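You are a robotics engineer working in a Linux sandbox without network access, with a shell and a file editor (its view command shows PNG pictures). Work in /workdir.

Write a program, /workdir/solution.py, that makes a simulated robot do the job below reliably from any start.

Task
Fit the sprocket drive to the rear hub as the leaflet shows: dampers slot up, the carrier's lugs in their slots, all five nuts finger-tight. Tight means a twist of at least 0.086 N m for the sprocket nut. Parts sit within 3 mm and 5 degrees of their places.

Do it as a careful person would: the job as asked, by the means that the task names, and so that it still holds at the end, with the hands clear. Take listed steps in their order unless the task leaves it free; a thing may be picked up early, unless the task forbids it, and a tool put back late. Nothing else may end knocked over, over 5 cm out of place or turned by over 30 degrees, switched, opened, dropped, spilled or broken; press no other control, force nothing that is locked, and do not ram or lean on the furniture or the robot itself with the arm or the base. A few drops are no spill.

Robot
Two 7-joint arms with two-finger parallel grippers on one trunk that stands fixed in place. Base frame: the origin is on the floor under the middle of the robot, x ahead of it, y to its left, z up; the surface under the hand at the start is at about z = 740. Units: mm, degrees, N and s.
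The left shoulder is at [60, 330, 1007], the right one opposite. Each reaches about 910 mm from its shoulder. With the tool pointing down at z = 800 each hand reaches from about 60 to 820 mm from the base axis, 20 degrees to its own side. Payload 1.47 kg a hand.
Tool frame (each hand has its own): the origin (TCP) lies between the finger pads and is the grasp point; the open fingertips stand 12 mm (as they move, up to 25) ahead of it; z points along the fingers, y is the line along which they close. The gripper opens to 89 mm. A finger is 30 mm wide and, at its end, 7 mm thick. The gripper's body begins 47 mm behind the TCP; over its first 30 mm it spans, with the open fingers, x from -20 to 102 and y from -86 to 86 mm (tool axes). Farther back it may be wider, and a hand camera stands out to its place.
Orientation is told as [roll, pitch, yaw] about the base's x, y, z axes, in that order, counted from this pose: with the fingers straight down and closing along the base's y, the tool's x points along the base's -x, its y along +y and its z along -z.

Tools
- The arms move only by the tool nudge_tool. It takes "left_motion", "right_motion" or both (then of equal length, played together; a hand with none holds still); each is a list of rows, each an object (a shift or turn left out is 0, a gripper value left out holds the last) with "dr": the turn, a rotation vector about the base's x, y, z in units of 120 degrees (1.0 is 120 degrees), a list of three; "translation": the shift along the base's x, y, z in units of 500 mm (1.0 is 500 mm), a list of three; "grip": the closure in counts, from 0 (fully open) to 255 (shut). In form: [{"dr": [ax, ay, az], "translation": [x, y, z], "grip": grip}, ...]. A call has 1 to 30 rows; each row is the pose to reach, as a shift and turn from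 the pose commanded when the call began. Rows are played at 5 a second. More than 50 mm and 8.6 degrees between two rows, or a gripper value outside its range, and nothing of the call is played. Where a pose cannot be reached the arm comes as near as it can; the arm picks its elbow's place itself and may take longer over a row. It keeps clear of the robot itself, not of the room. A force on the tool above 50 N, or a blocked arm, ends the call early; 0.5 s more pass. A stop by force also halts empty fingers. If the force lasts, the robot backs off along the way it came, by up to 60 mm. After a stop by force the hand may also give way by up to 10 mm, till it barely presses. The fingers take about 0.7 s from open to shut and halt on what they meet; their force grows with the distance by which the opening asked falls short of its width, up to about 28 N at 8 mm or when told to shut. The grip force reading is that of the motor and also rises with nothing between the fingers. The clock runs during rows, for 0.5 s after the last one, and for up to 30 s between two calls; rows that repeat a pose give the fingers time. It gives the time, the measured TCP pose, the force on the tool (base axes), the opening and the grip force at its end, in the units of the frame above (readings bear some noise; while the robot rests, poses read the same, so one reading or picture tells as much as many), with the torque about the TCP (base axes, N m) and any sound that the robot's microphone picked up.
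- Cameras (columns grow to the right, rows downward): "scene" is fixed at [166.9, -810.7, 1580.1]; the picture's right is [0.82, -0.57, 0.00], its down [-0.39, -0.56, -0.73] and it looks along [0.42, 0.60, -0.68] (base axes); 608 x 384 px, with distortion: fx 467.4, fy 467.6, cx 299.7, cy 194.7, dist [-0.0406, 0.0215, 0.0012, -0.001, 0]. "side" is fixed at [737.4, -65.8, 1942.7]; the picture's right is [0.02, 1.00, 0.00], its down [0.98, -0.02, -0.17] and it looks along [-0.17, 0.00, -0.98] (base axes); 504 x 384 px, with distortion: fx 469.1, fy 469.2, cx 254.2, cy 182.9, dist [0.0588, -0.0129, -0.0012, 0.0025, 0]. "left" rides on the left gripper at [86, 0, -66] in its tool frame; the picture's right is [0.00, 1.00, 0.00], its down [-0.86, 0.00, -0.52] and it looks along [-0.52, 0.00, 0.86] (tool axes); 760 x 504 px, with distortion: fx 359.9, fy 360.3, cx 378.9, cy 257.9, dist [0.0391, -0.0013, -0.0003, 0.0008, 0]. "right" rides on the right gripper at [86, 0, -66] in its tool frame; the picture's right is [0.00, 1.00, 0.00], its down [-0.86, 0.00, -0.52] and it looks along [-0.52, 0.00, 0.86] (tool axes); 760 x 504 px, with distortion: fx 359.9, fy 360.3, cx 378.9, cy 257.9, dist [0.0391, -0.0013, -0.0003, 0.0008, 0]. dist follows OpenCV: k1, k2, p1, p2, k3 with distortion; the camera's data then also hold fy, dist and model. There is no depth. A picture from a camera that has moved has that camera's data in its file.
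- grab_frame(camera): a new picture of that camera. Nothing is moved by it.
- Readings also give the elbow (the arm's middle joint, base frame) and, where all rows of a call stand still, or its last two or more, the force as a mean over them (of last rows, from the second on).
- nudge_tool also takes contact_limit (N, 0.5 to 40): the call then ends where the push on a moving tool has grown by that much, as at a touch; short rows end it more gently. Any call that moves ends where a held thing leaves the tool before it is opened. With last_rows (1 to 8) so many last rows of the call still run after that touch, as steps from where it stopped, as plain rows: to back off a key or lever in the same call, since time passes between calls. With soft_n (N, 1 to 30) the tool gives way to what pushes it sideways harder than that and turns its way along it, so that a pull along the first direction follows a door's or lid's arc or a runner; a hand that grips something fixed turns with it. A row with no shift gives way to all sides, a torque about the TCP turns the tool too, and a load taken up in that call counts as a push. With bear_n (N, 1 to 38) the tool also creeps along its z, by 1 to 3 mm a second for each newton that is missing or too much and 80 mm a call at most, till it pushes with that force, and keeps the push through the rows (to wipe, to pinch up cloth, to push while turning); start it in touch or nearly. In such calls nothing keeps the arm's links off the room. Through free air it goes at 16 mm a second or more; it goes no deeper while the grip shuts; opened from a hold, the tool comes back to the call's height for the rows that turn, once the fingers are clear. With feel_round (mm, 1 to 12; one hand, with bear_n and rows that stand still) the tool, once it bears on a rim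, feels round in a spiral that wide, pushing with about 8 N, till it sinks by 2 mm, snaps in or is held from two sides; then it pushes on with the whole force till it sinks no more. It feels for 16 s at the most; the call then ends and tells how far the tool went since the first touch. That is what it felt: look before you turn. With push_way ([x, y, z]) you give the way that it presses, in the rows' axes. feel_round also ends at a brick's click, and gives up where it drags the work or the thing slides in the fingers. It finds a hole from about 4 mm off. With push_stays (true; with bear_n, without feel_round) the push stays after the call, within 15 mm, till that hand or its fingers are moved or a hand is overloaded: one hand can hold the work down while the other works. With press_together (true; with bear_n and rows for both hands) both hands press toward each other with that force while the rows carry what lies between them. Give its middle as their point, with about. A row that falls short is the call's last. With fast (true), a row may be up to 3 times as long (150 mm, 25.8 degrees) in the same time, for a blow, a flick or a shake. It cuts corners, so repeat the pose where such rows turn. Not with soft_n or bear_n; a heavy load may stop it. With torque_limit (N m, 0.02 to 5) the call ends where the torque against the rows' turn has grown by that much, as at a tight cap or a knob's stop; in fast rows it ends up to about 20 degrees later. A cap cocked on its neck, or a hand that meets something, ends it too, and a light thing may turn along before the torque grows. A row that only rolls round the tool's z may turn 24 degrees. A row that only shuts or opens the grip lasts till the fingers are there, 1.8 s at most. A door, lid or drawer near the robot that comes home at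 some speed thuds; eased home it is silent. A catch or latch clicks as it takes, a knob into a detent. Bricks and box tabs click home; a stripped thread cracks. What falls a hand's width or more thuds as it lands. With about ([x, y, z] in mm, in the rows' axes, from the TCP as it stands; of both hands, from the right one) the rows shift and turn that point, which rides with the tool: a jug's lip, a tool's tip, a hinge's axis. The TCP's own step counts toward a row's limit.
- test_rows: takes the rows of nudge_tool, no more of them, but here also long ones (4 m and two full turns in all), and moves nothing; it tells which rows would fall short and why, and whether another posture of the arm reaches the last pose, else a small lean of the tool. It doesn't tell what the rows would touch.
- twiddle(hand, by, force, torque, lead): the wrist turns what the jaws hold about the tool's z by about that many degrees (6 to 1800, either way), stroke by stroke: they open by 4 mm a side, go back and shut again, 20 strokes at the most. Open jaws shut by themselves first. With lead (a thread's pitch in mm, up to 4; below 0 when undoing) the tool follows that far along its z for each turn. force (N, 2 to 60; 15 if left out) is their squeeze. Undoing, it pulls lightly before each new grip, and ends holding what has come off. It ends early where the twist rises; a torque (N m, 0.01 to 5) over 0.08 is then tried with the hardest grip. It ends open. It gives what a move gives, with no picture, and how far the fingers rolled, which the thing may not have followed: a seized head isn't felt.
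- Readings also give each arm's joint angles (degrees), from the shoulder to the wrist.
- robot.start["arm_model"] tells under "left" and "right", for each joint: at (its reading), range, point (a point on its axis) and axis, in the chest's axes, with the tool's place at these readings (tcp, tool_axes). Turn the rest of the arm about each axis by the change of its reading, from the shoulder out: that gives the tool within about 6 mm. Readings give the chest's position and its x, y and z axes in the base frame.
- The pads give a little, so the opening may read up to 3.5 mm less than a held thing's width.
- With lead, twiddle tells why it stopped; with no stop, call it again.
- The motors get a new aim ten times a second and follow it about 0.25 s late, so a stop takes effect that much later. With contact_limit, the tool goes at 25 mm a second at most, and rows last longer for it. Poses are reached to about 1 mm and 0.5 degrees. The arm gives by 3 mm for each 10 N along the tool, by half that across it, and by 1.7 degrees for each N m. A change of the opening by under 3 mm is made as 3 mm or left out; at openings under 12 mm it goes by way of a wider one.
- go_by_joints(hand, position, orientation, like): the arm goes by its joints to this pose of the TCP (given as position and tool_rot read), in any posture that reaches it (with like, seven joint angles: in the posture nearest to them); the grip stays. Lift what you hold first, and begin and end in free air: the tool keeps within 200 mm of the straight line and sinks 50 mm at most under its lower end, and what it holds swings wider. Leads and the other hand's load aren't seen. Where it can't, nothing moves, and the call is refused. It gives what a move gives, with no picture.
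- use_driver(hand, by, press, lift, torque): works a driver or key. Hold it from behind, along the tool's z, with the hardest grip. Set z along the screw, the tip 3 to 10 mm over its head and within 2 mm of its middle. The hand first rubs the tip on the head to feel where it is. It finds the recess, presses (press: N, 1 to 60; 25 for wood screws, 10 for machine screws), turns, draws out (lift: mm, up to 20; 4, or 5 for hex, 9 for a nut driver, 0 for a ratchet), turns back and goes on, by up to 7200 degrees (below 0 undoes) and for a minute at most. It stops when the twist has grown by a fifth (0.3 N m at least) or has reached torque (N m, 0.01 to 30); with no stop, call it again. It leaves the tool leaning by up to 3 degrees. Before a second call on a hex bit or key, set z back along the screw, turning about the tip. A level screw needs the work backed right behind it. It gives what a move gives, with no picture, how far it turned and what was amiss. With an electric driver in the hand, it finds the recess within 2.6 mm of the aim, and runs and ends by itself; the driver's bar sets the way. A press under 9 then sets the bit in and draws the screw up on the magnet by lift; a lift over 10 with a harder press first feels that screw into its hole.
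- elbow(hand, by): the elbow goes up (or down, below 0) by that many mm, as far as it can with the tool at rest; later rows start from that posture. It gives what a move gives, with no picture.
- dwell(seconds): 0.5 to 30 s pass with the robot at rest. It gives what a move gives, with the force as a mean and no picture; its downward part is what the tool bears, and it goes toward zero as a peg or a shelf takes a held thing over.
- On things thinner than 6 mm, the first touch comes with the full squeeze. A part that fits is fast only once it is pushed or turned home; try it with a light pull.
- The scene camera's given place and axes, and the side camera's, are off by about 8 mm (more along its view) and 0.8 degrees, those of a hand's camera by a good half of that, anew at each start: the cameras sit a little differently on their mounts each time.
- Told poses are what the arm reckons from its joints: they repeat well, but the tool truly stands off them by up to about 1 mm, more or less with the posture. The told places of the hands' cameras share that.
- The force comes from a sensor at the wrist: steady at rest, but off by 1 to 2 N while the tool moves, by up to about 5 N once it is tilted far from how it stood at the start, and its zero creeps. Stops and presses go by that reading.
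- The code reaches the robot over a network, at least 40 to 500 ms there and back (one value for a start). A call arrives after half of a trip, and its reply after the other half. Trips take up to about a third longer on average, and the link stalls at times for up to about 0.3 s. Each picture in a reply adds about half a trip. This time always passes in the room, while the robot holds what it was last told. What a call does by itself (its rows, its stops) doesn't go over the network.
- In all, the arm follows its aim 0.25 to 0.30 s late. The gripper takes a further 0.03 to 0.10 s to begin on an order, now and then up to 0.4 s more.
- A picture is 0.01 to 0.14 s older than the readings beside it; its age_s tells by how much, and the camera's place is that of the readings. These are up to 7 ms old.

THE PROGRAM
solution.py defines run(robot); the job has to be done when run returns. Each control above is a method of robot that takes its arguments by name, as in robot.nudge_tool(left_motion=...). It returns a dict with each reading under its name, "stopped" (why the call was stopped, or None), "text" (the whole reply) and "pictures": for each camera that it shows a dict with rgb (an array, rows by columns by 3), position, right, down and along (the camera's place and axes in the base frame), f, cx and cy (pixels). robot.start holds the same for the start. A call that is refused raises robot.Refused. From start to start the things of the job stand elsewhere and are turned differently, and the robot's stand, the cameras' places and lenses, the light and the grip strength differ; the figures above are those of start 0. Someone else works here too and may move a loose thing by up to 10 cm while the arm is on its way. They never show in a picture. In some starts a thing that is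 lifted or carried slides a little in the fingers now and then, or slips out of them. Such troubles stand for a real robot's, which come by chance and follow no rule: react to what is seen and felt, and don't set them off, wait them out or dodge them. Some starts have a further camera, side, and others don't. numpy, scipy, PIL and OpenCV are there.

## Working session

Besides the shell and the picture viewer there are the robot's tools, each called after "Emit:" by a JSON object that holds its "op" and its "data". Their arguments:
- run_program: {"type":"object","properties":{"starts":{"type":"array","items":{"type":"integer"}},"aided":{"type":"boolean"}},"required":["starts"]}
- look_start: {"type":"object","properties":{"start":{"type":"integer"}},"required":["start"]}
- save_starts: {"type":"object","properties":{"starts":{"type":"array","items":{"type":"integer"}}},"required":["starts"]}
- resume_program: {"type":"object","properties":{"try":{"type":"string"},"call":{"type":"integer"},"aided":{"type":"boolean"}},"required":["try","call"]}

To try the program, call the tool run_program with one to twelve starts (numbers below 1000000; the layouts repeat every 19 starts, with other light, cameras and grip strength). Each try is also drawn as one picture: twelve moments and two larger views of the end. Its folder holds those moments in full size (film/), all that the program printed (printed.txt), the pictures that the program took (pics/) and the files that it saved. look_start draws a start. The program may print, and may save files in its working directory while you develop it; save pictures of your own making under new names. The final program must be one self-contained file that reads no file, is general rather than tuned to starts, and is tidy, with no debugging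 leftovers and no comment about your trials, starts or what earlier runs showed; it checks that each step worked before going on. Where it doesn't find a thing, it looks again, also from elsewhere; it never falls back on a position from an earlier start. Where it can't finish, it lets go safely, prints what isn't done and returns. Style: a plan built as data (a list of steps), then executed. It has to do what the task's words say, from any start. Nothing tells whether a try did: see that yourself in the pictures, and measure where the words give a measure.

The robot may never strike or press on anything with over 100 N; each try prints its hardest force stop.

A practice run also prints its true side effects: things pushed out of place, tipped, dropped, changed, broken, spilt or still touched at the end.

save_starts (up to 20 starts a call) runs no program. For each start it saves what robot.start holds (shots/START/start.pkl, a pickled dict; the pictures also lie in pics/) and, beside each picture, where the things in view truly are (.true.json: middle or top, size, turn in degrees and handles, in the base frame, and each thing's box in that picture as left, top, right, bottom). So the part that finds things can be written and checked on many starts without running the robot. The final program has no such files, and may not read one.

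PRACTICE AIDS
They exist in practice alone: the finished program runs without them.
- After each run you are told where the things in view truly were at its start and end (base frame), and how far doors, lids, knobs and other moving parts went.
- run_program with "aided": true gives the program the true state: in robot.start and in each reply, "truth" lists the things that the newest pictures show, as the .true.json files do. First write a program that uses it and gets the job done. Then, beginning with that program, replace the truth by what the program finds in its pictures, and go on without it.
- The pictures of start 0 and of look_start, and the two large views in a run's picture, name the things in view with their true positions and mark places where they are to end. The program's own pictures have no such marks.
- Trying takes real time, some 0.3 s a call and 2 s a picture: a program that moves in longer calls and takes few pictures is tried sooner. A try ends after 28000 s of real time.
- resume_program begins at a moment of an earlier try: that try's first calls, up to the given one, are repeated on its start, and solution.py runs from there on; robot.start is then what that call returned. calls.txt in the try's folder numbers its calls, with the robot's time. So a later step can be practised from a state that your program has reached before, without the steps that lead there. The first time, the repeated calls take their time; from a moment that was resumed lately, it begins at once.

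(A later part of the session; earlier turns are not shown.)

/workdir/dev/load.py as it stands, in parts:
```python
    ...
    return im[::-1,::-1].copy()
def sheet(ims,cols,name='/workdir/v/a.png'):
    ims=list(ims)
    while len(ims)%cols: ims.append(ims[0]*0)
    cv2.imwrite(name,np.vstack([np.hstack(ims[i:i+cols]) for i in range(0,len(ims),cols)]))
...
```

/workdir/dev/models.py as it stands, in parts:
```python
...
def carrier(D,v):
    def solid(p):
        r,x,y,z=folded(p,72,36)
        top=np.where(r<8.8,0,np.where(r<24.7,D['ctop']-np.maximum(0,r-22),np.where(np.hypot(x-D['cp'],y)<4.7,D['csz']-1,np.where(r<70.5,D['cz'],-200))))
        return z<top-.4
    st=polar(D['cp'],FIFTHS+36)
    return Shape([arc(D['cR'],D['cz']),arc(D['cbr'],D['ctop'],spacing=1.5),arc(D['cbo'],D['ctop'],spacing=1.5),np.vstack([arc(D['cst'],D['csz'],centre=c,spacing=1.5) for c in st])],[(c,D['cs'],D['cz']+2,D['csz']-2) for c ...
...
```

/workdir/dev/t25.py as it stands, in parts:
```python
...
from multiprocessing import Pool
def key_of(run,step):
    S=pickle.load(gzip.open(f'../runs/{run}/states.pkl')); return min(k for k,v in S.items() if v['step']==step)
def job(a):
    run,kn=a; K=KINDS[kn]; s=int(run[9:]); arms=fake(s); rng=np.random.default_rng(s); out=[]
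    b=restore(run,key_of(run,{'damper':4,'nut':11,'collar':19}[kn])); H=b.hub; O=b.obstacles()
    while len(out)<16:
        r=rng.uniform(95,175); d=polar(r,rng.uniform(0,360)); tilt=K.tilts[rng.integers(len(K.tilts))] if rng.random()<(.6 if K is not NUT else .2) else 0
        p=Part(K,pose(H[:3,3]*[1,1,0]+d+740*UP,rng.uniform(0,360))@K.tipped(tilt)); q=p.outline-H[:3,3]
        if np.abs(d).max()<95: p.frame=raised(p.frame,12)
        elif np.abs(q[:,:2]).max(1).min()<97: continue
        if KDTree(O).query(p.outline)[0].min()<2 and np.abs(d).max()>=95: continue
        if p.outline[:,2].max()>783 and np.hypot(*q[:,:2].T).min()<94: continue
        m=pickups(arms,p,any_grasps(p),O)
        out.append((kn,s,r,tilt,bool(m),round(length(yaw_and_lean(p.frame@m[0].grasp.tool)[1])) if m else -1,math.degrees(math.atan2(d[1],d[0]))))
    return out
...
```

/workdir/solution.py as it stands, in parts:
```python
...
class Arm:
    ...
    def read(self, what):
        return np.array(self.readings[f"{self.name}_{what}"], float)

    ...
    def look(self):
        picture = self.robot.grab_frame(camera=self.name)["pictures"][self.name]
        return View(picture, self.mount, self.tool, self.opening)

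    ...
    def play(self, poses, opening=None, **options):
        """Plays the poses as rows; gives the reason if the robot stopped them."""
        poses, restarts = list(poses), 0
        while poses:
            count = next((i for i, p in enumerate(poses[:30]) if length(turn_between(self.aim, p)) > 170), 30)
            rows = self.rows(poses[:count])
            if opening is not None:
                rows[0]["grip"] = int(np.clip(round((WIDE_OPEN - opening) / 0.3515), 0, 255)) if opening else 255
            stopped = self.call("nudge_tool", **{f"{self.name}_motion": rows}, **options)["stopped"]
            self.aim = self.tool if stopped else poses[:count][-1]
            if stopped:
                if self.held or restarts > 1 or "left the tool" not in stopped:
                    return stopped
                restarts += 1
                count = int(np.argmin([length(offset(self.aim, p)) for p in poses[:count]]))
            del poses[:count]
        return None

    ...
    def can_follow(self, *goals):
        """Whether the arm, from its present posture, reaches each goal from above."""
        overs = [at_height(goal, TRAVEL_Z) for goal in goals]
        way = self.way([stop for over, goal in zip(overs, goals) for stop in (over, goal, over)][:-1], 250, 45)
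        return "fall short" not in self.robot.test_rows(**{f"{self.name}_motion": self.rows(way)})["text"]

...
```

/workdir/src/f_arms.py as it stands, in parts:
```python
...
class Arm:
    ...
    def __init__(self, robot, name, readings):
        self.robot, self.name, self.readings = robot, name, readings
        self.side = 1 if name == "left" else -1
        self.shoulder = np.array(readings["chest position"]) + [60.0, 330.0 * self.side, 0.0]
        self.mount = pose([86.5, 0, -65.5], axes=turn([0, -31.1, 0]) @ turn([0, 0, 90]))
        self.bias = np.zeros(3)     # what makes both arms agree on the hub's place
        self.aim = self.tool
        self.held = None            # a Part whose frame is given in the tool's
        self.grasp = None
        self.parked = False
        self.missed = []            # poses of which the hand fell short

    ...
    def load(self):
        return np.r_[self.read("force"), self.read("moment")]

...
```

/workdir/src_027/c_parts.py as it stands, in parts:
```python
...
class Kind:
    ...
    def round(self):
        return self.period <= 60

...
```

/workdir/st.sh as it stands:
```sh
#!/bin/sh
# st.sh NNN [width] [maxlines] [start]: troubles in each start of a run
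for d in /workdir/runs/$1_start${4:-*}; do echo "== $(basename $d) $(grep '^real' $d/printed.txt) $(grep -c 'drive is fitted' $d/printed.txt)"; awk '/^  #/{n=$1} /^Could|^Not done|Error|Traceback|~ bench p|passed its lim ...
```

```bash
cd /workdir && ./st.sh 034 200 14
```

```text
== 034_start161 real 270 sim 978.1 1
#54 p22 new [(carrier,[488,95,791],57,.63)]
#60 p25 => (carrier,[488,96,791],57,.65)
#63 move left carrier [488,96,791] tilt 57 lean 57 w 50 -> [460,420,740] tilt 0 lean 0 cost 13
#81 p30 new [(carrier,[462,419,740],0,.91)]
#87 p33 => (carrier,[462,419,740],0,.91)
```

```bash
cd /workdir; cp -r src src_034; cd dev; OMP_NUM_THREADS=1 timeout 575 python3 t25.py damper; python3 -c "
import pickle,collections
R=pickle.load(open('/tmp/cov.pkl','rb'))
print(' '.join(f'{x[1]}:r{x[2]:.0f},t{x[3]},a{x[6]:.0f}' for x in R if not x[4])); print(sorted(collections.Counter(x[5]//10 for x in R).items()))"
```

```text
damper r95:16/27 r115:24/26 r135:43/52 r155:47/55
157 s
133:r155,t90,a-14 133:r96,t0,a73 133:r172,t90,a3 138:r141,t90,a-77 138:r169,t0,a-84 140:r164,t0,a54 141:r154,t90,a-1 141:r107,t0,a52 141:r140,t-90,a-3 141:r150,t90,a-166 141:r164,t0,a7 141:r117,t0,a-3 141:r138,t90,a1 143:r155,t90,a114 143:r101,t180,a150 143:r96,t180,a117 144:r101,t0,a-21 144:r152,t-90,a-80 146:r98,t0,a-34 146:r95,t0,a-17 148:r108,t180,a140 148:r102,t0,a52 149:r102,t180,a51 149:r156,t0,a116 149:r150,t180,a96 149:r132,t180,a95 149:r153,t0,a-59 151:r165,t0,a49 151:r97,t0,a-168 151:r162,t0,a54
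[(-1, 30), (0, 104), (1, 14), (2, 4), (3, 8)]
```

```bash
cd /workdir/dev && sed -e "s/^def key_of/DAMPER.pinches.append(Pinch((45,135,-45,-135),2.4,51,62))\ndef key_of/" -e "s/        m=pickups/        if any(o.kind.big and np.hypot(*(p.outline-o.frame[:3,3])[:,:2].T).min()<o.kind.radius for o in b.loose): out.append((kn,s,0,tilt,True,0,0)); continue\n        m=pickups/" -e "s/if m else -1/*0+any(x.grasp.width!=51 for x in m) if m else -1/" t25.py > t29.py && OMP_NUM_THREADS=1 timeout 575 python3 t29.py damper; python3 -c "
import pickle,collections
R=[x for x in pickle.load(open('/tmp/cov.pkl','rb')) if x[2]]
print(' '.join(f'{x[1]}:r{x[2]:.0f},t{x[3]},a{x[6]:.0f}' for x in R if not x[4])); print(sorted(collections.Counter(x[5] for x in R).items()))"
```

```text
damper r95:20/27 r115:24/25 r135:39/44 r155:47/50
248 s
133:r155,t90,a-14 133:r96,t0,a73 133:r172,t90,a3 141:r154,t90,a-1 141:r140,t-90,a-3 141:r150,t90,a-166 141:r164,t0,a7 141:r117,t0,a-3 141:r138,t90,a1 143:r155,t90,a114 143:r101,t180,a150 143:r96,t180,a117 144:r101,t0,a-21 146:r95,t0,a-17 149:r102,t180,a51 151:r97,t0,a-168
[(-1, 16), (0, 6), (1, 124)]
```

```bash
cd /workdir/dev && (OMP_NUM_THREADS=1 timeout 560 python3 t21.py 030_start152 030_start155 030_start159 030_start163 > /tmp/a1 2>&1 & OMP_NUM_THREADS=1 timeout 560 python3 t21.py 030_start153 030_start157 030_start160 030_start162 > /tmp/a2 2>&1; wait); cat /tmp/a1 /tmp/a2 | cut -c1-330; cd ..; cat src/*.py > solution.py; python3 -m py_compile solution.py; awk 'length>120' solution.py | wc -l; python3 - <<'E'
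import ast,re
s=open('/workdir/solution.py').read(); t=ast.parse(s)
names={n.name for n in ast.walk(t) if isinstance(n,(ast.FunctionDef,ast.ClassDef))}|{x.id for n in t.body if isinstance(n,ast.Assign) for x in ast.walk(n.targets[0]) if isinstance(x,ast.Name)}
print([n for n in names if len(re.findall(r'\b'+n+r'\b',s))<2]); print(re.findall(r'open\(|pickle|truth|imwrite|TODO',s), s.count('\n'))
E
```

```text
152 hub 0.62 11551 [early collar r123 r17st713lean9] [early nut r147 r14] [early nut r145 r15] [early nut r168 r13] dam:. l16 RELAY(l19 [ 430. -120.]). r16st687 car:. spr:. nut:..... col:. 31s 16s
155 hub 0.56 11551 FALSE(damper[466. 218.] 0.79) FALSE(damper[494.  94.] 0.77) FALSE(damper[642. 288.] 0.75) FALSE(damper[730. 403.] 0.73) [early collar r151 r15st706lean9] dam:... l15 RELAY(l17 [430.  60.]) car:. spr:. nut:.... r16st708 col:. 34s 5s
159 hub 0.69 11551 [early nut r143 l13] [early nut r163 l14] dam: l20.... car:. spr:. nut:.... l17st705 col:. 20s 8s
163 hub 0.61 10551 FALSE(damper[341. 204.] 0.60) FALSE(collar[661. 261.] 0.72) dam:..... car: spr:. nut:..... col:. 30s 0s
153 hub 0.62 11551 dam:... l19st700. car:. spr:. nut:..... col:. 26s 0s
157 hub 0.82 11541 [early collar r163 r12] dam:..... car:. spr:. nut:.... col:. 20s 17s
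160 hub 0.70 11551 FALSE(nut[ 284. -265.] 0.81) [early nut r151 l13] [early nut r161 l15] dam:.. RELAY(r16 [340. -60.]).. car:. spr:. nut: r16.... col:. 24s 12s
162 hub 0.62 11551 [early nut r170 l13] dam:.. l15st710.. car:. spr:. nut:..... col:. 25s 7s
0
[]
[] 1766
```

```bash
cd /workdir; md5sum solution.py
```

```text
637e7af1641d37feb3f414f381c1e676  solution.py
```

Emit:
{"op": "run_program", "data": {"starts": [164,165,166,167,168,169,170,171,172,173,174,175]}}

```text
start 164: the program ran to its end; ended at 1247 s after 743 calls; force stops 0; side effects: none; picture: runs/035_start164/film.png
truly, at the start (base frame, mm): rubber damper middle [448.0, 560.0, 751.0], turned 19.0 degrees; rubber damper middle [296.0, 193.0, 751.0], turned 15.0 degrees; rubber damper middle [330.0, 564.0, 751.0], turned -157.0 degrees; rubber damper middle [375.0, 271.0, 751.0], turned -69.0 degrees; rubber damper middle [462.0, 445.0, 751.0], turned -93.0 degrees; sprocket carrier middle [540.0, 296.0, 760.0], turned -100.0 degrees; rear sprocket middle [484.0, -100.0, 761.0], turned -83.0 degrees; axle collar middle [717.0, 313.0, 748.0], turned -121.0 degrees; sprocket nut middle [324.0, -120.0, 746.0], turned 92.0 degrees; sprocket nut middle [251.0, -31.0, 746.0], turned -94.0 degrees; sprocket nut middle [278.0, 12.0, 746.0], turned -44.0 degrees; sprocket nut middle [300.0, 110.0, 746.0], turned -61.0 degrees; sprocket nut middle [321.0, -19.0, 746.0], turned -173.0 degrees; sprocket rest middle [484.0, -100.0, 749.0], turned -83.0 degrees
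truly, at the end (base frame, mm): rubber damper middle [479.0, 138.0, 844.0], turned 54.0 degrees; rubber damper middle [495.0, 86.0, 846.0], turned -18.0 degrees; rubber damper middle [451.0, 52.0, 844.0], turned -90.0 degrees; rubber damper middle [405.0, 85.0, 844.0], turned -162.0 degrees; rubber damper middle [422.0, 138.0, 844.0], turned 125.0 degrees; sprocket carrier middle [507.0, 366.0, 760.0], turned 17.0 degrees; rear sprocket middle [484.0, -100.0, 761.0], turned -83.0 degrees; axle collar middle [717.0, 313.0, 748.0], turned -121.0 degrees; sprocket nut middle [324.0, -120.0, 746.0], turned 92.0 degrees; sprocket nut middle [251.0, -31.0, 746.0], turned -94.0 degrees; sprocket nut middle [278.0, 12.0, 746.0], turned -44.0 degrees; sprocket nut middle [484.0, 57.0, 860.0], turned -81.0 degrees; sprocket nut middle [321.0, -19.0, 746.0], turned -173.0 degrees
Could not move small parts away from the hub: the nut got away.
Could not move small parts away from the hub: the nut got away.
Could not set the carrier's lugs into the slots: the carrier's lugs do not go into the slots.
Could not set the carrier's lugs into the slots: the carrier's lugs do not go into the slots.
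Could not set the carrier's lugs into the slots: the carrier's lugs do not go into the slots.
Could not set the carrier's lugs into the slots: the carrier's lugs do not go into the slots.
Could not set the carrier's lugs into the slots: the carrier's lugs do not go into the slots.
Could not set the carrier's lugs into the slots: the carrier's lugs do not go into the slots.
Could not set the carrier's lugs into the slots: the carrier's lugs do not go into the slots.
Could not set the carrier's lugs into the slots: the carrier's lugs do not go into the slots.
Could not set the carrier's lugs into the slots: the carrier's lugs do not go into the slots.
Could not set the carrier's lugs into the slots: the carrier got away.
Not done: set the carrier's lugs into the slots; lower the sprocket over the studs; screw on nut 1; screw on nut 2; screw on nut 3; screw on nut 4; screw on nut 5; tighten nut 1; tighten nut 2; tighten nut 3; tighten nut 4; tighten nut 5; slide the collar onto the axle.

start 165: the program ran to its end; ended at 1672 s after 564 calls; force stops 0; side effects: none; picture: runs/035_start165/film.png
truly, at the start (base frame, mm): rubber damper middle [417.0, 520.0, 751.0], turned -157.0 degrees; rubber damper middle [322.0, 199.0, 751.0], turned 152.0 degrees; rubber damper middle [290.0, 378.0, 751.0], turned 149.0 degrees; rubber damper middle [562.0, 477.0, 751.0], turned -167.0 degrees; rubber damper middle [330.0, 495.0, 751.0], turned 34.0 degrees; sprocket carrier middle [456.0, 318.0, 760.0], turned 81.0 degrees; rear sprocket middle [498.0, -256.0, 761.0], turned -94.0 degrees; axle collar middle [255.0, -69.0, 748.0], turned 73.0 degrees; sprocket nut middle [499.0, -91.0, 746.0], turned -123.0 degrees; sprocket nut middle [293.0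, 89.0, 746.0], turned -142.0 degrees; sprocket nut middle [250.0, -205.0, 746.0], turned -17.0 degrees; sprocket nut middle [463.0, -442.0, 746.0], turned 61.0 degrees; sprocket nut middle [371.0, -107.0, 746.0], turned -177.0 degrees; sprocket rest middle [498.0, -256.0, 749.0], turned -94.0 degrees
truly, at the end (base frame, mm): rubber damper middle [450.0, 3.0, 844.0], turned -89.0 degrees; rubber damper middle [405.0, 35.0, 844.0], turned -161.0 degrees; rubber damper middle [478.0, 88.0, 844.0], turned 54.0 degrees; rubber damper middle [495.0, 36.0, 844.0], turned -18.0 degrees; sprocket carrier middle [450.0, 50.0, 860.0], turned 54.0 degrees; rear sprocket middle [450.0, 50.0, 866.0], turned -18.0 degrees; axle collar middle [450.0, 50.0, 888.0], turned 60.0 degrees; sprocket nut middle [418.0, 6.0, 875.0], turned -136.0 degrees; sprocket nut middle [398.0, 67.0, 875.0], turned 71.0 degrees; sprocket nut middle [482.0, 5.0, 875.0], turned -34.0 degrees; sprocket nut middle [450.0, 105.0, 875.0], turned 107.0 degrees; sprocket nut middle [502.0, 67.0, 875.0], turned 157.0 degrees
Nut 1 is tight: 0.22 N m.
Nut 2 is tight: 0.23 N m.
Nut 3 is tight: 0.22 N m.
Nut 4 is tight: 0.23 N m.
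Nut 5 is tight: 0.28 N m.
The sprocket drive is fitted.

start 166: the program ran to its end; ended at 1892 s after 586 calls; force stops 0; side effects: none; picture: runs/035_start166/film.png
truly, at the start (base frame, mm): rubber damper middle [556.0, 608.0, 751.0], turned 130.0 degrees; rubber damper middle [343.0, 435.0, 751.0], turned -150.0 degrees; rubber damper middle [331.0, 681.0, 751.0], turned 10.0 degrees; rubber damper middle [654.0, 714.0, 751.0], turned -53.0 degrees; rubber damper middle [381.0, 595.0, 751.0], turned -100.0 degrees; sprocket carrier middle [553.0, 442.0, 760.0], turned -48.0 degrees; rear sprocket middle [537.0, -80.0, 761.0], turned -97.0 degrees; axle collar middle [320.0, 304.0, 748.0], turned 124.0 degrees; sprocket nut middle [367.0, 102.0, 746.0], turned -113.0 degrees; sprocket nut middle [335.0, -26.0, 746.0], turned -29.0 degrees; sprocket nut middle [356.0, -279.0, 746.0], turned -97.0 degrees; sprocket nut middle [452.0, -225.0, 746.0], turned -6.0 degrees; sprocket nut middle [562.0, 71.0, 746.0], turned 30.0 degrees; sprocket rest middle [537.0, -80.0, 749.0], turned -97.0 degrees
truly, at the end (base frame, mm): rubber damper middle [528.0, 238.0, 844.0], turned 55.0 degrees; rubber damper middle [455.0, 185.0, 844.0], turned -162.0 degrees; rubber damper middle [472.0, 238.0, 844.0], turned 127.0 degrees; rubber damper middle [545.0, 185.0, 844.0], turned -17.0 degrees; sprocket carrier middle [500.0, 200.0, 860.0], turned -90.0 degrees; rear sprocket middle [501.0, 200.0, 866.0], turned -90.0 degrees; axle collar middle [500.0, 200.0, 888.0], turned -177.0 degrees; sprocket nut middle [532.0, 155.0, 875.0], turned 27.0 degrees; sprocket nut middle [500.0, 255.0, 875.0], turned -12.0 degrees; sprocket nut middle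 [552.0, 217.0, 875.0], turned -82.0 degrees; sprocket nut middle [468.0, 155.0, 875.0], turned 41.0 degrees; sprocket nut middle [448.0, 217.0, 875.0], turned -30.0 degrees
Could not screw on nut 1: the nut got away.
Nut 1 is tight: 0.22 N m.
Nut 2 is tight: 0.22 N m.
Nut 3 is tight: 0.29 N m.
Nut 4 is tight: 0.22 N m.
Nut 5 is tight: 0.22 N m.
Could not slide the collar onto the axle: the collar got away.
The sprocket drive is fitted.

start 167: the program ran to its end; ended at 1712 s after 538 calls; force stops 0; side effects: none; picture: runs/035_start167/film.png
truly, at the start (base frame, mm): rubber damper middle [517.0, 434.0, 751.0], turned -2.0 degrees; rubber damper middle [451.0, 173.0, 751.0], turned 89.0 degrees; rubber damper middle [286.0, 61.0, 751.0], turned -143.0 degrees; rubber damper middle [592.0, 484.0, 751.0], turned -60.0 degrees; rubber damper middle [380.0, 531.0, 751.0], turned -15.0 degrees; sprocket carrier middle [517.0, 298.0, 760.0], turned -100.0 degrees; rear sprocket middle [485.0, -230.0, 761.0], turned -90.0 degrees; axle collar middle [590.0, 122.0, 748.0], turned -167.0 degrees; sprocket nut middle [545.0, -107.0, 746.0], turned -18.0 degrees; sprocket nut middle [388.0, -363.0, 746.0], turned 92.0 degrees; sprocket nut middle [334.0, -118.0, 746.0], turned 65.0 degrees; sprocket nut middle [316.0, -203.0, 746.0], turned 164.0 degrees; sprocket nut middle [273.0, -382.0, 746.0], turned -134.0 degrees; sprocket rest middle [485.0, -230.0, 749.0], turned -90.0 degrees
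truly, at the end (base frame, mm): rubber damper middle [477.0, 89.0, 844.0], turned 54.0 degrees; rubber damper middle [495.0, 36.0, 844.0], turned -17.0 degrees; rubber damper middle [405.0, 35.0, 844.0], turned -162.0 degrees; rubber damper middle [422.0, 88.0, 844.0], turned 126.0 degrees; rubber damper middle [450.0, 3.0, 844.0], turned -89.0 degrees; sprocket carrier middle [450.0, 50.0, 860.0], turned -162.0 degrees; rear sprocket middle [450.0, 50.0, 866.0], turned -18.0 degrees; axle collar middle [450.0, 50.0, 888.0], turned -58.0 degrees; sprocket nut middle [398.0, 67.0, 875.0], turned -104.0 degrees; sprocket nut middle [418.0, 6.0, 875.0], turned 163.0 degrees; sprocket nut middle [482.0, 6.0, 875.0], turned 26.0 degrees; sprocket nut middle [450.0, 105.0, 875.0], turned 168.0 degrees; sprocket nut middle [502.0, 67.0, 875.0], turned -84.0 degrees
Nut 1 is tight: 0.27 N m.
Nut 2 is tight: 0.23 N m.
Nut 3 is tight: 0.26 N m.
Nut 4 is tight: 0.28 N m.
Nut 5 is tight: 0.27 N m.
The sprocket drive is fitted.

start 168: the program ran to its end; ended at 1621 s after 561 calls; force stops 0; side effects: none; picture: runs/035_start168/film.png
truly, at the start (base frame, mm): rubber damper middle [406.0, 384.0, 751.0], turned 164.0 degrees; rubber damper middle [523.0, 216.0, 751.0], turned 103.0 degrees; rubber damper middle [290.0, 86.0, 751.0], turned 179.0 degrees; rubber damper middle [592.0, 409.0, 751.0], turned 175.0 degrees; rubber damper middle [529.0, 556.0, 751.0], turned 121.0 degrees; sprocket carrier middle [353.0, 246.0, 760.0], turned -98.0 degrees; rear sprocket middle [507.0, -195.0, 761.0], turned -98.0 degrees; axle collar middle [330.0, 14.0, 748.0], turned 79.0 degrees; sprocket nut middle [292.0, -82.0, 746.0], turned 121.0 degrees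; sprocket nut middle [400.0, -381.0, 746.0], turned 44.0 degrees; sprocket nut middle [341.0, -145.0, 746.0], turned 25.0 degrees; sprocket nut middle [285.0, -268.0, 746.0], turned 37.0 degrees; sprocket nut middle [354.0, -82.0, 746.0], turned -13.0 degrees; sprocket rest middle [507.0, -195.0, 749.0], turned -98.0 degrees
truly, at the end (base frame, mm): rubber damper middle [405.0, 35.0, 844.0], turned -161.0 degrees; rubber damper middle [477.0, 89.0, 844.0], turned 54.0 degrees; rubber damper middle [450.0, 3.0, 844.0], turned -89.0 degrees; rubber damper middle [422.0, 88.0, 844.0], turned 126.0 degrees; rubber damper middle [495.0, 36.0, 844.0], turned -17.0 degrees; sprocket carrier middle [450.0, 50.0, 860.0], turned -162.0 degrees; rear sprocket middle [450.0, 50.0, 866.0], turned -18.0 degrees; axle collar middle [450.0, 50.0, 888.0], turned -173.0 degrees; sprocket nut middle [398.0, 67.0, 875.0], turned 91.0 degrees; sprocket nut middle [502.0, 67.0, 875.0], turned 78.0 degrees; sprocket nut middle [482.0, 6.0, 875.0], turned 86.0 degrees; sprocket nut middle [450.0, 105.0, 875.0], turned 48.0 degrees; sprocket nut middle [418.0, 6.0, 875.0], turned -18.0 degrees
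Nut 1 is tight: 0.28 N m.
Nut 2 is tight: 0.27 N m.
Nut 3 is tight: 0.26 N m.
Nut 4 is tight: 0.27 N m.
Nut 5 is tight: 0.25 N m.
The sprocket drive is fitted.

start 169: the program ran to its end; ended at 1715 s after 554 calls; force stops 0; side effects: none; picture: runs/035_start169/film.png
truly, at the start (base frame, mm): rubber damper middle [345.0, 588.0, 751.0], turned 109.0 degrees; rubber damper middle [258.0, 396.0, 751.0], turned -1.0 degrees; rubber damper middle [349.0, 679.0, 751.0], turned 12.0 degrees; rubber damper middle [295.0, 291.0, 751.0], turned 110.0 degrees; rubber damper middle [466.0, 675.0, 751.0], turned 90.0 degrees; sprocket carrier middle [472.0, 380.0, 760.0], turned 126.0 degrees; rear sprocket middle [488.0, -124.0, 761.0], turned -89.0 degrees; axle collar middle [279.0, 194.0, 748.0], turned 19.0 degrees; sprocket nut middle [306.0, -221.0, 746.0], turned -114.0 degrees; sprocket nut middle [290.0, 37.0, 746.0], turned -79.0 degrees; sprocket nut middle [267.0, -21.0, 746.0], turned -75.0 degrees; sprocket nut middle [347.0, 43.0, 746.0], turned -117.0 degrees; sprocket nut middle [469.0, 13.0, 746.0], turned -167.0 degrees; sprocket rest middle [488.0, -124.0, 749.0], turned -89.0 degrees
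truly, at the end (base frame, mm): rubber damper middle [422.0, 238.0, 844.0], turned 126.0 degrees; rubber damper middle [405.0, 185.0, 844.0], turned -161.0 degrees; rubber damper middle [450.0, 152.0, 844.0], turned -90.0 degrees; rubber damper middle [477.0, 239.0, 844.0], turned 54.0 degrees; rubber damper middle [495.0, 186.0, 844.0], turned -17.0 degrees; sprocket carrier middle [450.0, 200.0, 860.0], turned 54.0 degrees; rear sprocket middle [450.0, 200.0, 866.0], turned -90.0 degrees; axle collar middle [450.0, 200.0, 888.0], turned 158.0 degrees; sprocket nut middle [482.0, 156.0, 875.0], turned -95.0 degrees; sprocket nut middle [502.0, 217.0, 875.0], turned -23.0 degrees; sprocket nut middle [397.0, 217.0, 875.0], turned -28.0 degrees; sprocket nut middle [417.0, 156.0, 875.0], turned 83.0 degrees; sprocket nut middle [450.0, 255.0, 875.0], turned -128.0 degrees
Could not screw on nut 1: the nut got away.
Nut 1 is tight: 0.23 N m.
Nut 2 is tight: 0.27 N m.
Nut 3 is tight: 0.23 N m.
Nut 4 is tight: 0.25 N m.
Nut 5 is tight: 0.22 N m.
The sprocket drive is fitted.

start 170: the program ran to its end; ended at 1639 s after 546 calls; force stops 0; side effects: none; picture: runs/035_start170/film.png
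truly, at the start (base frame, mm): rubber damper middle [408.0, 494.0, 751.0], turned -152.0 degrees; rubber damper middle [248.0, 162.0, 751.0], turned 17.0 degrees; rubber damper middle [504.0, 425.0, 751.0], turned -105.0 degrees; rubber damper middle [560.0, 562.0, 751.0], turned 2.0 degrees; rubber damper middle [362.0, 272.0, 751.0], turned 13.0 degrees; sprocket carrier middle [524.0, 288.0, 760.0], turned -9.0 degrees; rear sprocket middle [507.0, -227.0, 761.0], turned -90.0 degrees; axle collar middle [287.0, 422.0, 748.0], turned 118.0 degrees; sprocket nut middle [444.0, -83.0, 746.0], turned 115.0 degrees; sprocket nut middle [286.0, -414.0, 746.0], turned 165.0 degrees; sprocket nut middle [355.0, -66.0, 746.0], turned 4.0 degrees; sprocket nut middle [313.0, 120.0, 746.0], turned 138.0 degrees; sprocket nut middle [300.0, -63.0, 746.0], turned -111.0 degrees
truly, at the end (base frame, mm): rubber damper middle [450.0, 52.0, 844.0], turned -89.0 degrees; rubber damper middle [477.0, 138.0, 844.0], turned 54.0 degrees; rubber damper middle [405.0, 85.0, 844.0], turned -161.0 degrees; sprocket carrier middle [450.0, 100.0, 860.0], turned -18.0 degrees; rear sprocket middle [451.0, 100.0, 866.0], turned -18.0 degrees; axle collar middle [450.0, 100.0, 888.0], turned 77.0 degrees; sprocket nut middle [398.0, 117.0, 875.0], turned 153.0 degrees; sprocket nut middle [502.0, 117.0, 875.0], turned -145.0 degrees; sprocket nut middle [450.0, 155.0, 875.0], turned -24.0 degrees; sprocket nut middle [482.0, 55.0, 875.0], turned -34.0 degrees; sprocket nut middle [418.0, 55.0, 875.0], turned -136.0 degrees
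Nut 1 is tight: 0.24 N m.
Nut 2 is tight: 0.26 N m.
Nut 3 is tight: 0.21 N m.
Nut 4 is tight: 0.26 N m.
Nut 5 is tight: 0.24 N m.
The sprocket drive is fitted.

start 171: the program ran to its end; ended at 1844 s after 631 calls; force stops 0; side effects: none; picture: runs/035_start171/film.png
truly, at the start (base frame, mm): rubber damper middle [447.0, 242.0, 751.0], turned 113.0 degrees; rubber damper middle [451.0, 151.0, 751.0], turned -92.0 degrees; rubber damper middle [655.0, 258.0, 751.0], turned -179.0 degrees; rubber damper middle [551.0, 337.0, 751.0], turned -41.0 degrees; rubber damper middle [541.0, 259.0, 751.0], turned -76.0 degrees; sprocket carrier middle [625.0, 77.0, 760.0], turned -126.0 degrees; rear sprocket middle [608.0, -431.0, 761.0], turned -90.0 degrees; axle collar middle [722.0, -159.0, 748.0], turned -2.0 degrees; sprocket nut middle [703.0, -283.0, 746.0], turned -107.0 degrees; sprocket nut middle [631.0, -292.0, 746.0], turned 172.0 degrees; sprocket nut middle [673.0, -568.0, 746.0], turned 71.0 degrees; sprocket nut middle [417.0, -267.0, 746.0], turned 62.0 degrees; sprocket nut middle [578.0, -296.0, 746.0], turned 179.0 degrees
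truly, at the end (base frame, mm): rubber damper middle [555.0, -165.0, 844.0], turned -162.0 degrees; rubber damper middle [600.0, -197.0, 844.0], turned -89.0 degrees; rubber damper middle [627.0, -112.0, 844.0], turned 55.0 degrees; rubber damper middle [645.0, -165.0, 844.0], turned -18.0 degrees; rubber damper middle [572.0, -112.0, 844.0], turned 127.0 degrees; sprocket carrier middle [600.0, -150.0, 860.0], turned -162.0 degrees; rear sprocket middle [600.0, -150.0, 866.0], turned -90.0 degrees; axle collar middle [600.0, -150.0, 888.0], turned 46.0 degrees; sprocket nut middle [600.0, -95.0, 875.0], turned 19.0 degrees; sprocket nut middle [567.0, -195.0, 875.0], turned -49.0 degrees; sprocket nut middle [652.0, -133.0, 875.0], turned 103.0 degrees; sprocket nut middle [632.0, -195.0, 875.0], turned -4.0 degrees; sprocket nut middle [547.0, -133.0, 875.0], turned -60.0 degrees; sprocket rest middle [607.0, -433.0, 749.0], turned -89.0 degrees
Nut 1 is tight: 0.23 N m.
Nut 2 is tight: 0.24 N m.
Nut 3 is tight: 0.22 N m.
Nut 4 is tight: 0.28 N m.
Nut 5 is tight: 0.23 N m.
The sprocket drive is fitted.

start 172: the program ran to its end; ended at 1609 s after 539 calls; force stops 0; side effects: none; picture: runs/035_start172/film.png
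truly, at the start (base frame, mm): rubber damper middle [372.0, 270.0, 751.0], turned 20.0 degrees; rubber damper middle [652.0, 566.0, 751.0], turned 37.0 degrees; rubber damper middle [353.0, 398.0, 751.0], turned -124.0 degrees; rubber damper middle [461.0, 504.0, 751.0], turned 16.0 degrees; rubber damper middle [746.0, 445.0, 751.0], turned -143.0 degrees; sprocket carrier middle [566.0, 303.0, 760.0], turned 131.0 degrees; rear sprocket middle [451.0, -103.0, 761.0], turned -95.0 degrees; axle collar middle [345.0, 542.0, 748.0], turned 107.0 degrees; sprocket nut middle [489.0, -334.0, 746.0], turned 10.0 degrees; sprocket nut middle [316.0, -329.0, 746.0], turned -22.0 degrees; sprocket nut middle [498.0, -257.0, 746.0], turned 113.0 degrees; sprocket nut middle [312.0, 80.0, 746.0], turned -57.0 degrees; sprocket nut middle [310.0, -104.0, 746.0], turned -93.0 degrees; sprocket rest middle [451.0, -103.0, 749.0], turned -95.0 degrees
truly, at the end (base frame, mm): rubber damper middle [527.0, 139.0, 844.0], turned 55.0 degrees; rubber damper middle [500.0, 52.0, 844.0], turned -89.0 degrees; rubber damper middle [455.0, 85.0, 844.0], turned -162.0 degrees; rubber damper middle [545.0, 86.0, 844.0], turned -18.0 degrees; rubber damper middle [472.0, 138.0, 844.0], turned 126.0 degrees; sprocket carrier middle [500.0, 100.0, 860.0], turned 126.0 degrees; rear sprocket middle [500.0, 100.0, 866.0], turned -90.0 degrees; axle collar middle [500.0, 100.0, 888.0], turned 35.0 degrees; sprocket nut middle [448.0, 117.0, 875.0], turned 32.0 degrees; sprocket nut middle [532.0, 55.0, 875.0], turned 25.0 degrees; sprocket nut middle [552.0, 117.0, 875.0], turned 156.0 degrees; sprocket nut middle [500.0, 155.0, 875.0], turned -40.0 degrees; sprocket nut middle [468.0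, 55.0, 875.0], turned -76.0 degrees
Nut 1 is tight: 0.23 N m.
Nut 2 is tight: 0.25 N m.
Nut 3 is tight: 0.26 N m.
Nut 4 is tight: 0.24 N m.
Nut 5 is tight: 0.26 N m.
The sprocket drive is fitted.

start 173: the program ran to its end; ended at 2750 s after 1040 calls; force stops 0; side effects: none; picture: runs/035_start173/film.png
truly, at the start (base frame, mm): rubber damper middle [518.0, 600.0, 751.0], turned 50.0 degrees; rubber damper middle [436.0, 403.0, 751.0], turned -123.0 degrees; rubber damper middle [560.0, 275.0, 751.0], turned -107.0 degrees; rubber damper middle [394.0, 525.0, 751.0], turned -27.0 degrees; rubber damper middle [312.0, 560.0, 751.0], turned -6.0 degrees; sprocket carrier middle [591.0, 395.0, 760.0], turned 93.0 degrees; rear sprocket middle [556.0, -92.0, 761.0], turned -81.0 degrees; axle collar middle [425.0, 299.0, 748.0], turned -13.0 degrees; sprocket nut middle [392.0, -167.0, 746.0], turned 156.0 degrees; sprocket nut middle [328.0, 155.0, 746.0], turned -79.0 degrees; sprocket nut middle [404.0, -57.0, 746.0], turned 104.0 degrees; sprocket nut middle [319.0, -229.0, 746.0], turned -1.0 degrees; sprocket nut middle [439.0, -310.0, 746.0], turned 98.0 degrees; sprocket rest middle [556.0, -92.0, 749.0], turned -81.0 degrees
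truly, at the end (base frame, mm): rubber damper middle [528.0, 189.0, 844.0], turned 54.0 degrees; rubber damper middle [455.0, 135.0, 844.0], turned -161.0 degrees; rubber damper middle [472.0, 188.0, 844.0], turned 126.0 degrees; rubber damper middle [501.0, 102.0, 844.0], turned -89.0 degrees; rubber damper middle [545.0, 136.0, 844.0], turned -17.0 degrees; sprocket carrier middle [500.0, 150.0, 860.0], turned 54.0 degrees; rear sprocket middle [499.0, 149.0, 866.0], turned -90.0 degrees; axle collar middle [500.0, 149.0, 888.0], turned -145.0 degrees; sprocket nut middle [500.0, 205.0, 875.0], turned -160.0 degrees; sprocket nut middle [532.0, 105.0, 875.0], turned 29.0 degrees; sprocket nut middle [447.0, 167.0, 875.0], turned 94.0 degrees; sprocket nut middle [468.0, 105.0, 875.0], turned 43.0 degrees; sprocket nut middle [552.0, 167.0, 875.0], turned 158.0 degrees
Could not fit damper 3, slot up: the damper got away.
Could not screw on nut 5: the nut got away.
Could not screw on nut 5: the nut got away.
Could not screw on nut 5: the nut got away.
Could not screw on nut 5: the nut did not come to lie so that it can be mounted.
Nut 1 is tight: 0.21 N m.
Nut 2 is tight: 0.23 N m.
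Nut 3 is tight: 0.21 N m.
Nut 4 is tight: 0.26 N m.
Nut 5 is tight: 0.20 N m.
The sprocket drive is fitted.

start 174: the program ran to its end; ended at 1667 s after 574 calls; force stops 0; side effects: none; picture: runs/035_start174/film.png
truly, at the start (base frame, mm): rubber damper middle [638.0, 282.0, 751.0], turned 86.0 degrees; rubber damper middle [728.0, 397.0, 751.0], turned 125.0 degrees; rubber damper middle [463.0, 214.0, 751.0], turned 46.0 degrees; rubber damper middle [563.0, 290.0, 751.0], turned -180.0 degrees; rubber damper middle [490.0, 90.0, 751.0], turned 17.0 degrees; sprocket carrier middle [658.0, 164.0, 760.0], turned 87.0 degrees; rear sprocket middle [647.0, -313.0, 761.0], turned -87.0 degrees; axle collar middle [749.0, -64.0, 748.0], turned -21.0 degrees; sprocket nut middle [457.0, -310.0, 746.0], turned -88.0 degrees; sprocket nut middle [395.0, -21.0, 746.0], turned -116.0 degrees; sprocket nut middle [746.0, -172.0, 746.0], turned -60.0 degrees; sprocket nut middle [409.0, -359.0, 746.0], turned -180.0 degrees; sprocket nut middle [439.0, -169.0, 746.0], turned 92.0 degrees
truly, at the end (base frame, mm): rubber damper middle [628.0, -11.0, 844.0], turned 55.0 degrees; rubber damper middle [645.0, -65.0, 844.0], turned -17.0 degrees; rubber damper middle [572.0, -12.0, 844.0], turned 126.0 degrees; rubber damper middle [555.0, -65.0, 844.0], turned -162.0 degrees; rubber damper middle [600.0, -97.0, 844.0], turned -89.0 degrees; sprocket carrier middle [600.0, -50.0, 860.0], turned 54.0 degrees; rear sprocket middle [600.0, -50.0, 866.0], turned -90.0 degrees; axle collar middle [600.0, -51.0, 888.0], turned 57.0 degrees; sprocket nut middle [632.0, -95.0, 875.0], turned -37.0 degrees; sprocket nut middle [548.0,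 -33.0, 875.0], turned -150.0 degrees; sprocket nut middle [567.0, -94.0, 875.0], turned -105.0 degrees; sprocket nut middle [600.0, 5.0, 875.0], turned -164.0 degrees; sprocket nut middle [652.0, -33.0, 875.0], turned 7.0 degrees
Nut 1 is tight: 0.20 N m.
Nut 2 is tight: 0.27 N m.
Nut 3 is tight: 0.24 N m.
Nut 4 is tight: 0.27 N m.
Nut 5 is tight: 0.22 N m.
The sprocket drive is fitted.

start 175: the program ran to its end; ended at 1603 s after 556 calls; force stops 0; side effects: none; picture: runs/035_start175/film.png
truly, at the start (base frame, mm): rubber damper middle [330.0, 311.0, 751.0], turned -97.0 degrees; rubber damper middle [602.0, 445.0, 751.0], turned -159.0 degrees; rubber damper middle [319.0, 138.0, 751.0], turned -37.0 degrees; rubber damper middle [418.0, 429.0, 751.0], turned 135.0 degrees; rubber damper middle [405.0, 556.0, 751.0], turned 135.0 degrees; sprocket carrier middle [469.0, 278.0, 760.0], turned 79.0 degrees; rear sprocket middle [488.0, -213.0, 761.0], turned -86.0 degrees; axle collar middle [278.0, 23.0, 748.0], turned -149.0 degrees; sprocket nut middle [464.0, -374.0, 746.0], turned -154.0 degrees; sprocket nut middle [318.0, -153.0, 746.0], turned 7.0 degrees; sprocket nut middle [332.0, -349.0, 746.0], turned 78.0 degrees; sprocket nut middle [297.0, -413.0, 746.0], turned 131.0 degrees; sprocket nut middle [358.0, -404.0, 746.0], turned -90.0 degrees; sprocket rest middle [488.0, -213.0, 749.0], turned -86.0 degrees
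truly, at the end (base frame, mm): rubber damper middle [405.0, -15.0, 844.0], turned -162.0 degrees; rubber damper middle [478.0, 38.0, 844.0], turned 54.0 degrees; rubber damper middle [495.0, -15.0, 844.0], turned -17.0 degrees; rubber damper middle [450.0, -47.0, 844.0], turned -89.0 degrees; sprocket carrier middle [450.0, 0.0, 860.0], turned 54.0 degrees; rear sprocket middle [451.0, 0.0, 866.0], turned -18.0 degrees; axle collar middle [450.0, 0.0, 888.0], turned -41.0 degrees; sprocket nut middle [450.0, 55.0, 875.0], turned 28.0 degrees; sprocket nut middle [398.0, 17.0, 875.0], turned -27.0 degrees; sprocket nut middle [482.0, -45.0, 875.0], turned 26.0 degrees; sprocket nut middle [503.0, 16.0, 875.0], turned -145.0 degrees; sprocket nut middle [418.0, -45.0, 875.0], turned -47.0 degrees
Could not set the carrier's lugs into the slots: the carrier got away.
Nut 1 is tight: 0.22 N m.
Nut 2 is tight: 0.23 N m.
Nut 3 is tight: 0.20 N m.
Nut 4 is tight: 0.25 N m.
Nut 5 is tight: 0.29 N m.
The sprocket drive is fitted.
```

```bash
cd /workdir && cp solution.py solution_035.py
ls runs/035_start164; head -c 600 runs/035_start164/calls.txt; echo; sed -n 52,125p runs/035_start164/calls.txt | cut -c1-100 | tr '\n' ';' | sed -E 's/nudge_tool/n/g; s/grab_frame/PIC/g; s/test_rows/t/g; s/  +/ /g' | cut -c1-2500; ls runs/035_start164/pics | head -12
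```

```text
calls.txt
film
film.png
pics
printed.txt
solution.py
1 5.8 s nudge_tool
2 6.9 s nudge_tool
3 9.4 s go_by_joints
4 14.5 s nudge_tool
5 15.6 s nudge_tool
6 16.9 s go_by_joints
7 18.8 s nudge_tool
8 18.9 s grab_frame
9 21.1 s nudge_tool
10 21.2 s grab_frame
11 23.2 s nudge_tool
12 23.4 s grab_frame
13 26.4 s nudge_tool
14 26.5 s grab_frame
15 28.5 s nudge_tool
16 28.6 s grab_frame
17 30.8 s nudge_tool
18 31.0 s grab_frame
19 34.9 s nudge_tool
20 36.9 s go_by_joints
21 38.8 s nudge_tool
22 38.9 s grab_frame
23 41.1 s nudge_tool
24 41.2 s grab_frame
25 43.2 s nudge_tool
26 43.4 s grab_frame
27 46.3 s nudge_tool
28 46.5 s grab_frame
29 48.5 s nudge_to
52 105.9 s PIC;53 122.6 s t;54 127.6 s n;55 130.5 s n;56 130.7 s PIC;57 137.5 s t;58 139.4 s n;59 141.5 s n;60 141.6 s PIC;61 144.1 s n;62 145.2 s n;63 146.8 s n;64 149.2 s n;65 155.3 s n;66 156.2 s n;67 157.5 s go_by_joints;68 163.4 s n;69 163.5 s PIC;70 167.5 s n;71 167.6 s PIC;72 171.4 s n;73 171.5 s PIC;74 180.2 s n;75 180.4 s PIC;76 184.2 s n;77 184.3 s PIC;78 188.3 s n;79 188.4 s PIC;80 194.7 s t;81 196.5 s n;82 196.7 s PIC;83 203.1 s t;84 205.2 s n;85 207.2 s n;86 207.4 s PIC;87 209.9 s n;88 211.0 s n;89 212.9 s n;90 215.3 s n;91 217.8 s n;92 222.3 s n;93 223.3 s go_by_joints;94 229.0 s n;95 229.1 s PIC;96 233.1 s n;97 233.2 s PIC;98 237.0 s n;99 237.1 s PIC;100 245.6 s n;101 245.8 s PIC;102 249.5 s n;103 249.7 s PIC;104 253.7 s n;105 253.8 s PIC;106 259.2 s n;107 260.1 s go_by_joints;108 261.8 s n;109 261.9 s PIC;110 264.1 s n;111 264.2 s PIC;112 266.2 s n;113 266.4 s PIC;114 269.4 s n;115 269.5 s PIC;116 271.5 s n;117 271.6 s PIC;118 273.8 s n;119 273.9 s PIC;120 276.5 s n;121 277.7 s go_by_joints;122 279.4 s n;123 279.5 s PIC;124 281.7 s n;125 281.9 s PIC;
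000_left.json
000_left.png
000_right.json
000_right.png
000_scene.json
000_scene.png
000_side.json
000_side.png
010_left.json
010_left.png
013_left.json
013_left.png
```

```bash
cd /workdir/dev && cat > raw.py <<'E'
# raw.py RUN scale cols idx...: pictures of a run without the logging wrapper
import sys,glob,os,cv2,json,numpy as np
fs=sorted((f for f in glob.glob(f'/workdir/runs/{sys.argv[1]}/pics/*.png') if not os.path.basename(f).startswith('000_')),key=lambda f:int(os.path.basename(f).split('_')[0]))
sc=float(sys.argv[2]); cols=int(sys.argv[3]); ims=[]; print(len(fs),end=': ')
for i in map(int,sys.argv[4:]):
    im=cv2.imread(fs[i])[::-1,::-1]; print(i,np.round(json.load(open(fs[i][:-3]+'json'))['position']).astype(int),end='; ')
    im=cv2.resize(((im/255.)**.7*255).astype(np.uint8),None,fx=sc,fy=sc,interpolation=cv2.INTER_AREA); cv2.putText(im,str(i),(5,20),0,.6,(0,255,255),2); ims.append(im)
while len(ims)%cols: ims.append(ims[0]*0)
cv2.imwrite('/workdir/v/a.png',np.vstack([np.hstack(ims[i:i+cols]) for i in range(0,len(ims),cols)]))
E
python3 raw.py 035_start164 0.45 4 21 22 23 29 30 31 32 34 35 36 49 50
```

```text
96: 21 [214 104 867]; 22 [ 161   36 1091]; 23 [ 396  -15 1093]; 29 [215 107 866]; 30 [ 188   92 1092]; 31 [ 429   99 1092]; 32 [ 392  327 1092]; 34 [ 421   65 1092]; 35 [ 182   76 1092]; 36 [ 446  589 1166]; 49 [ 420   65 1092]; 50 [ 401  295 1092]; 
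```

View /workdir/v/a.png

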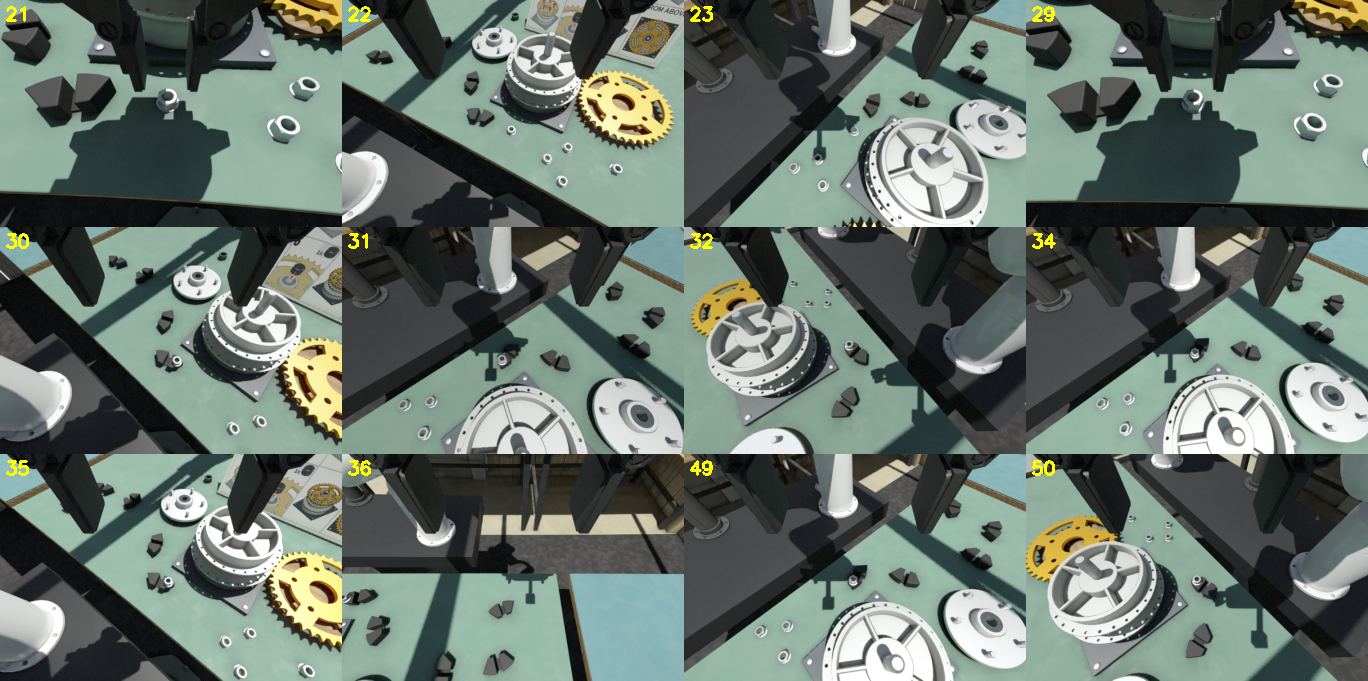

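```bash
cd /workdir/dev && python3 raw.py 035_start164 0.45 4 51 58 59 60 61 62 63 64 | cut -c1-400; sed -n 140,215p ../runs/035_start164/calls.txt | awk '{printf "%s:%s ", int($2), $4}' | sed -E 's/nudge_tool/n/g; s/grab_frame/PIC/g; s/test_rows/t/g; s/go_by_joints/J/g'; echo; cat ../runs/035_start164/pics/$(ls ../runs/035_start164/pics | grep json | sed -n 20p) | tr -d ' \n' | cut -c1-600
```

```text
96: 51 [ 277  -95 1050]; 58 [ 476  478 1050]; 59 [476 478 880]; 60 [548  86 970]; 61 [ 363  484 1050]; 62 [364 484 879]; 63 [537  52 970]; 64 [ 317  108 1050]; 
338:n 338:PIC 346:t 351:n 352:n 352:PIC 354:t 359:n 359:PIC 360:t 362:n 364:n 364:PIC 367:n 368:n 370:n 375:n 376:PIC 377:n 379:n 380:n 381:n 382:n 383:n 383:n 384:n 386:n 387:n 389:n 391:n 395:n 396:n 398:n 399:n 399:n 400:n 401:n 402:n 403:n 404:n 405:n 406:n 407:n 407:n 408:n 409:n 410:n 411:n 412:n 414:n 415:n 416:t 417:n 421:n 421:PIC 422:t 424:n 426:n 426:PIC 429:n 430:n 432:n 439:n 439:PIC 441:n 443:n 444:n 445:n 445:n 446:n 447:n 448:n 451:n 452:n 456:n 458:n 
{"position":[365.6,88.6,1050.3],"right":[-0.1356,0.9908,-0.0007],"down":[0.8493,0.1167,0.5149],"along":[0.5102,0.0692,-0.8572],"f":359.9,"cx":378.9,"cy":257.9,"fy":360.3,"dist":[0.0391,-0.0013,-0.0003,0.0008,0],"model":"radial","age_s":0.018}
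```

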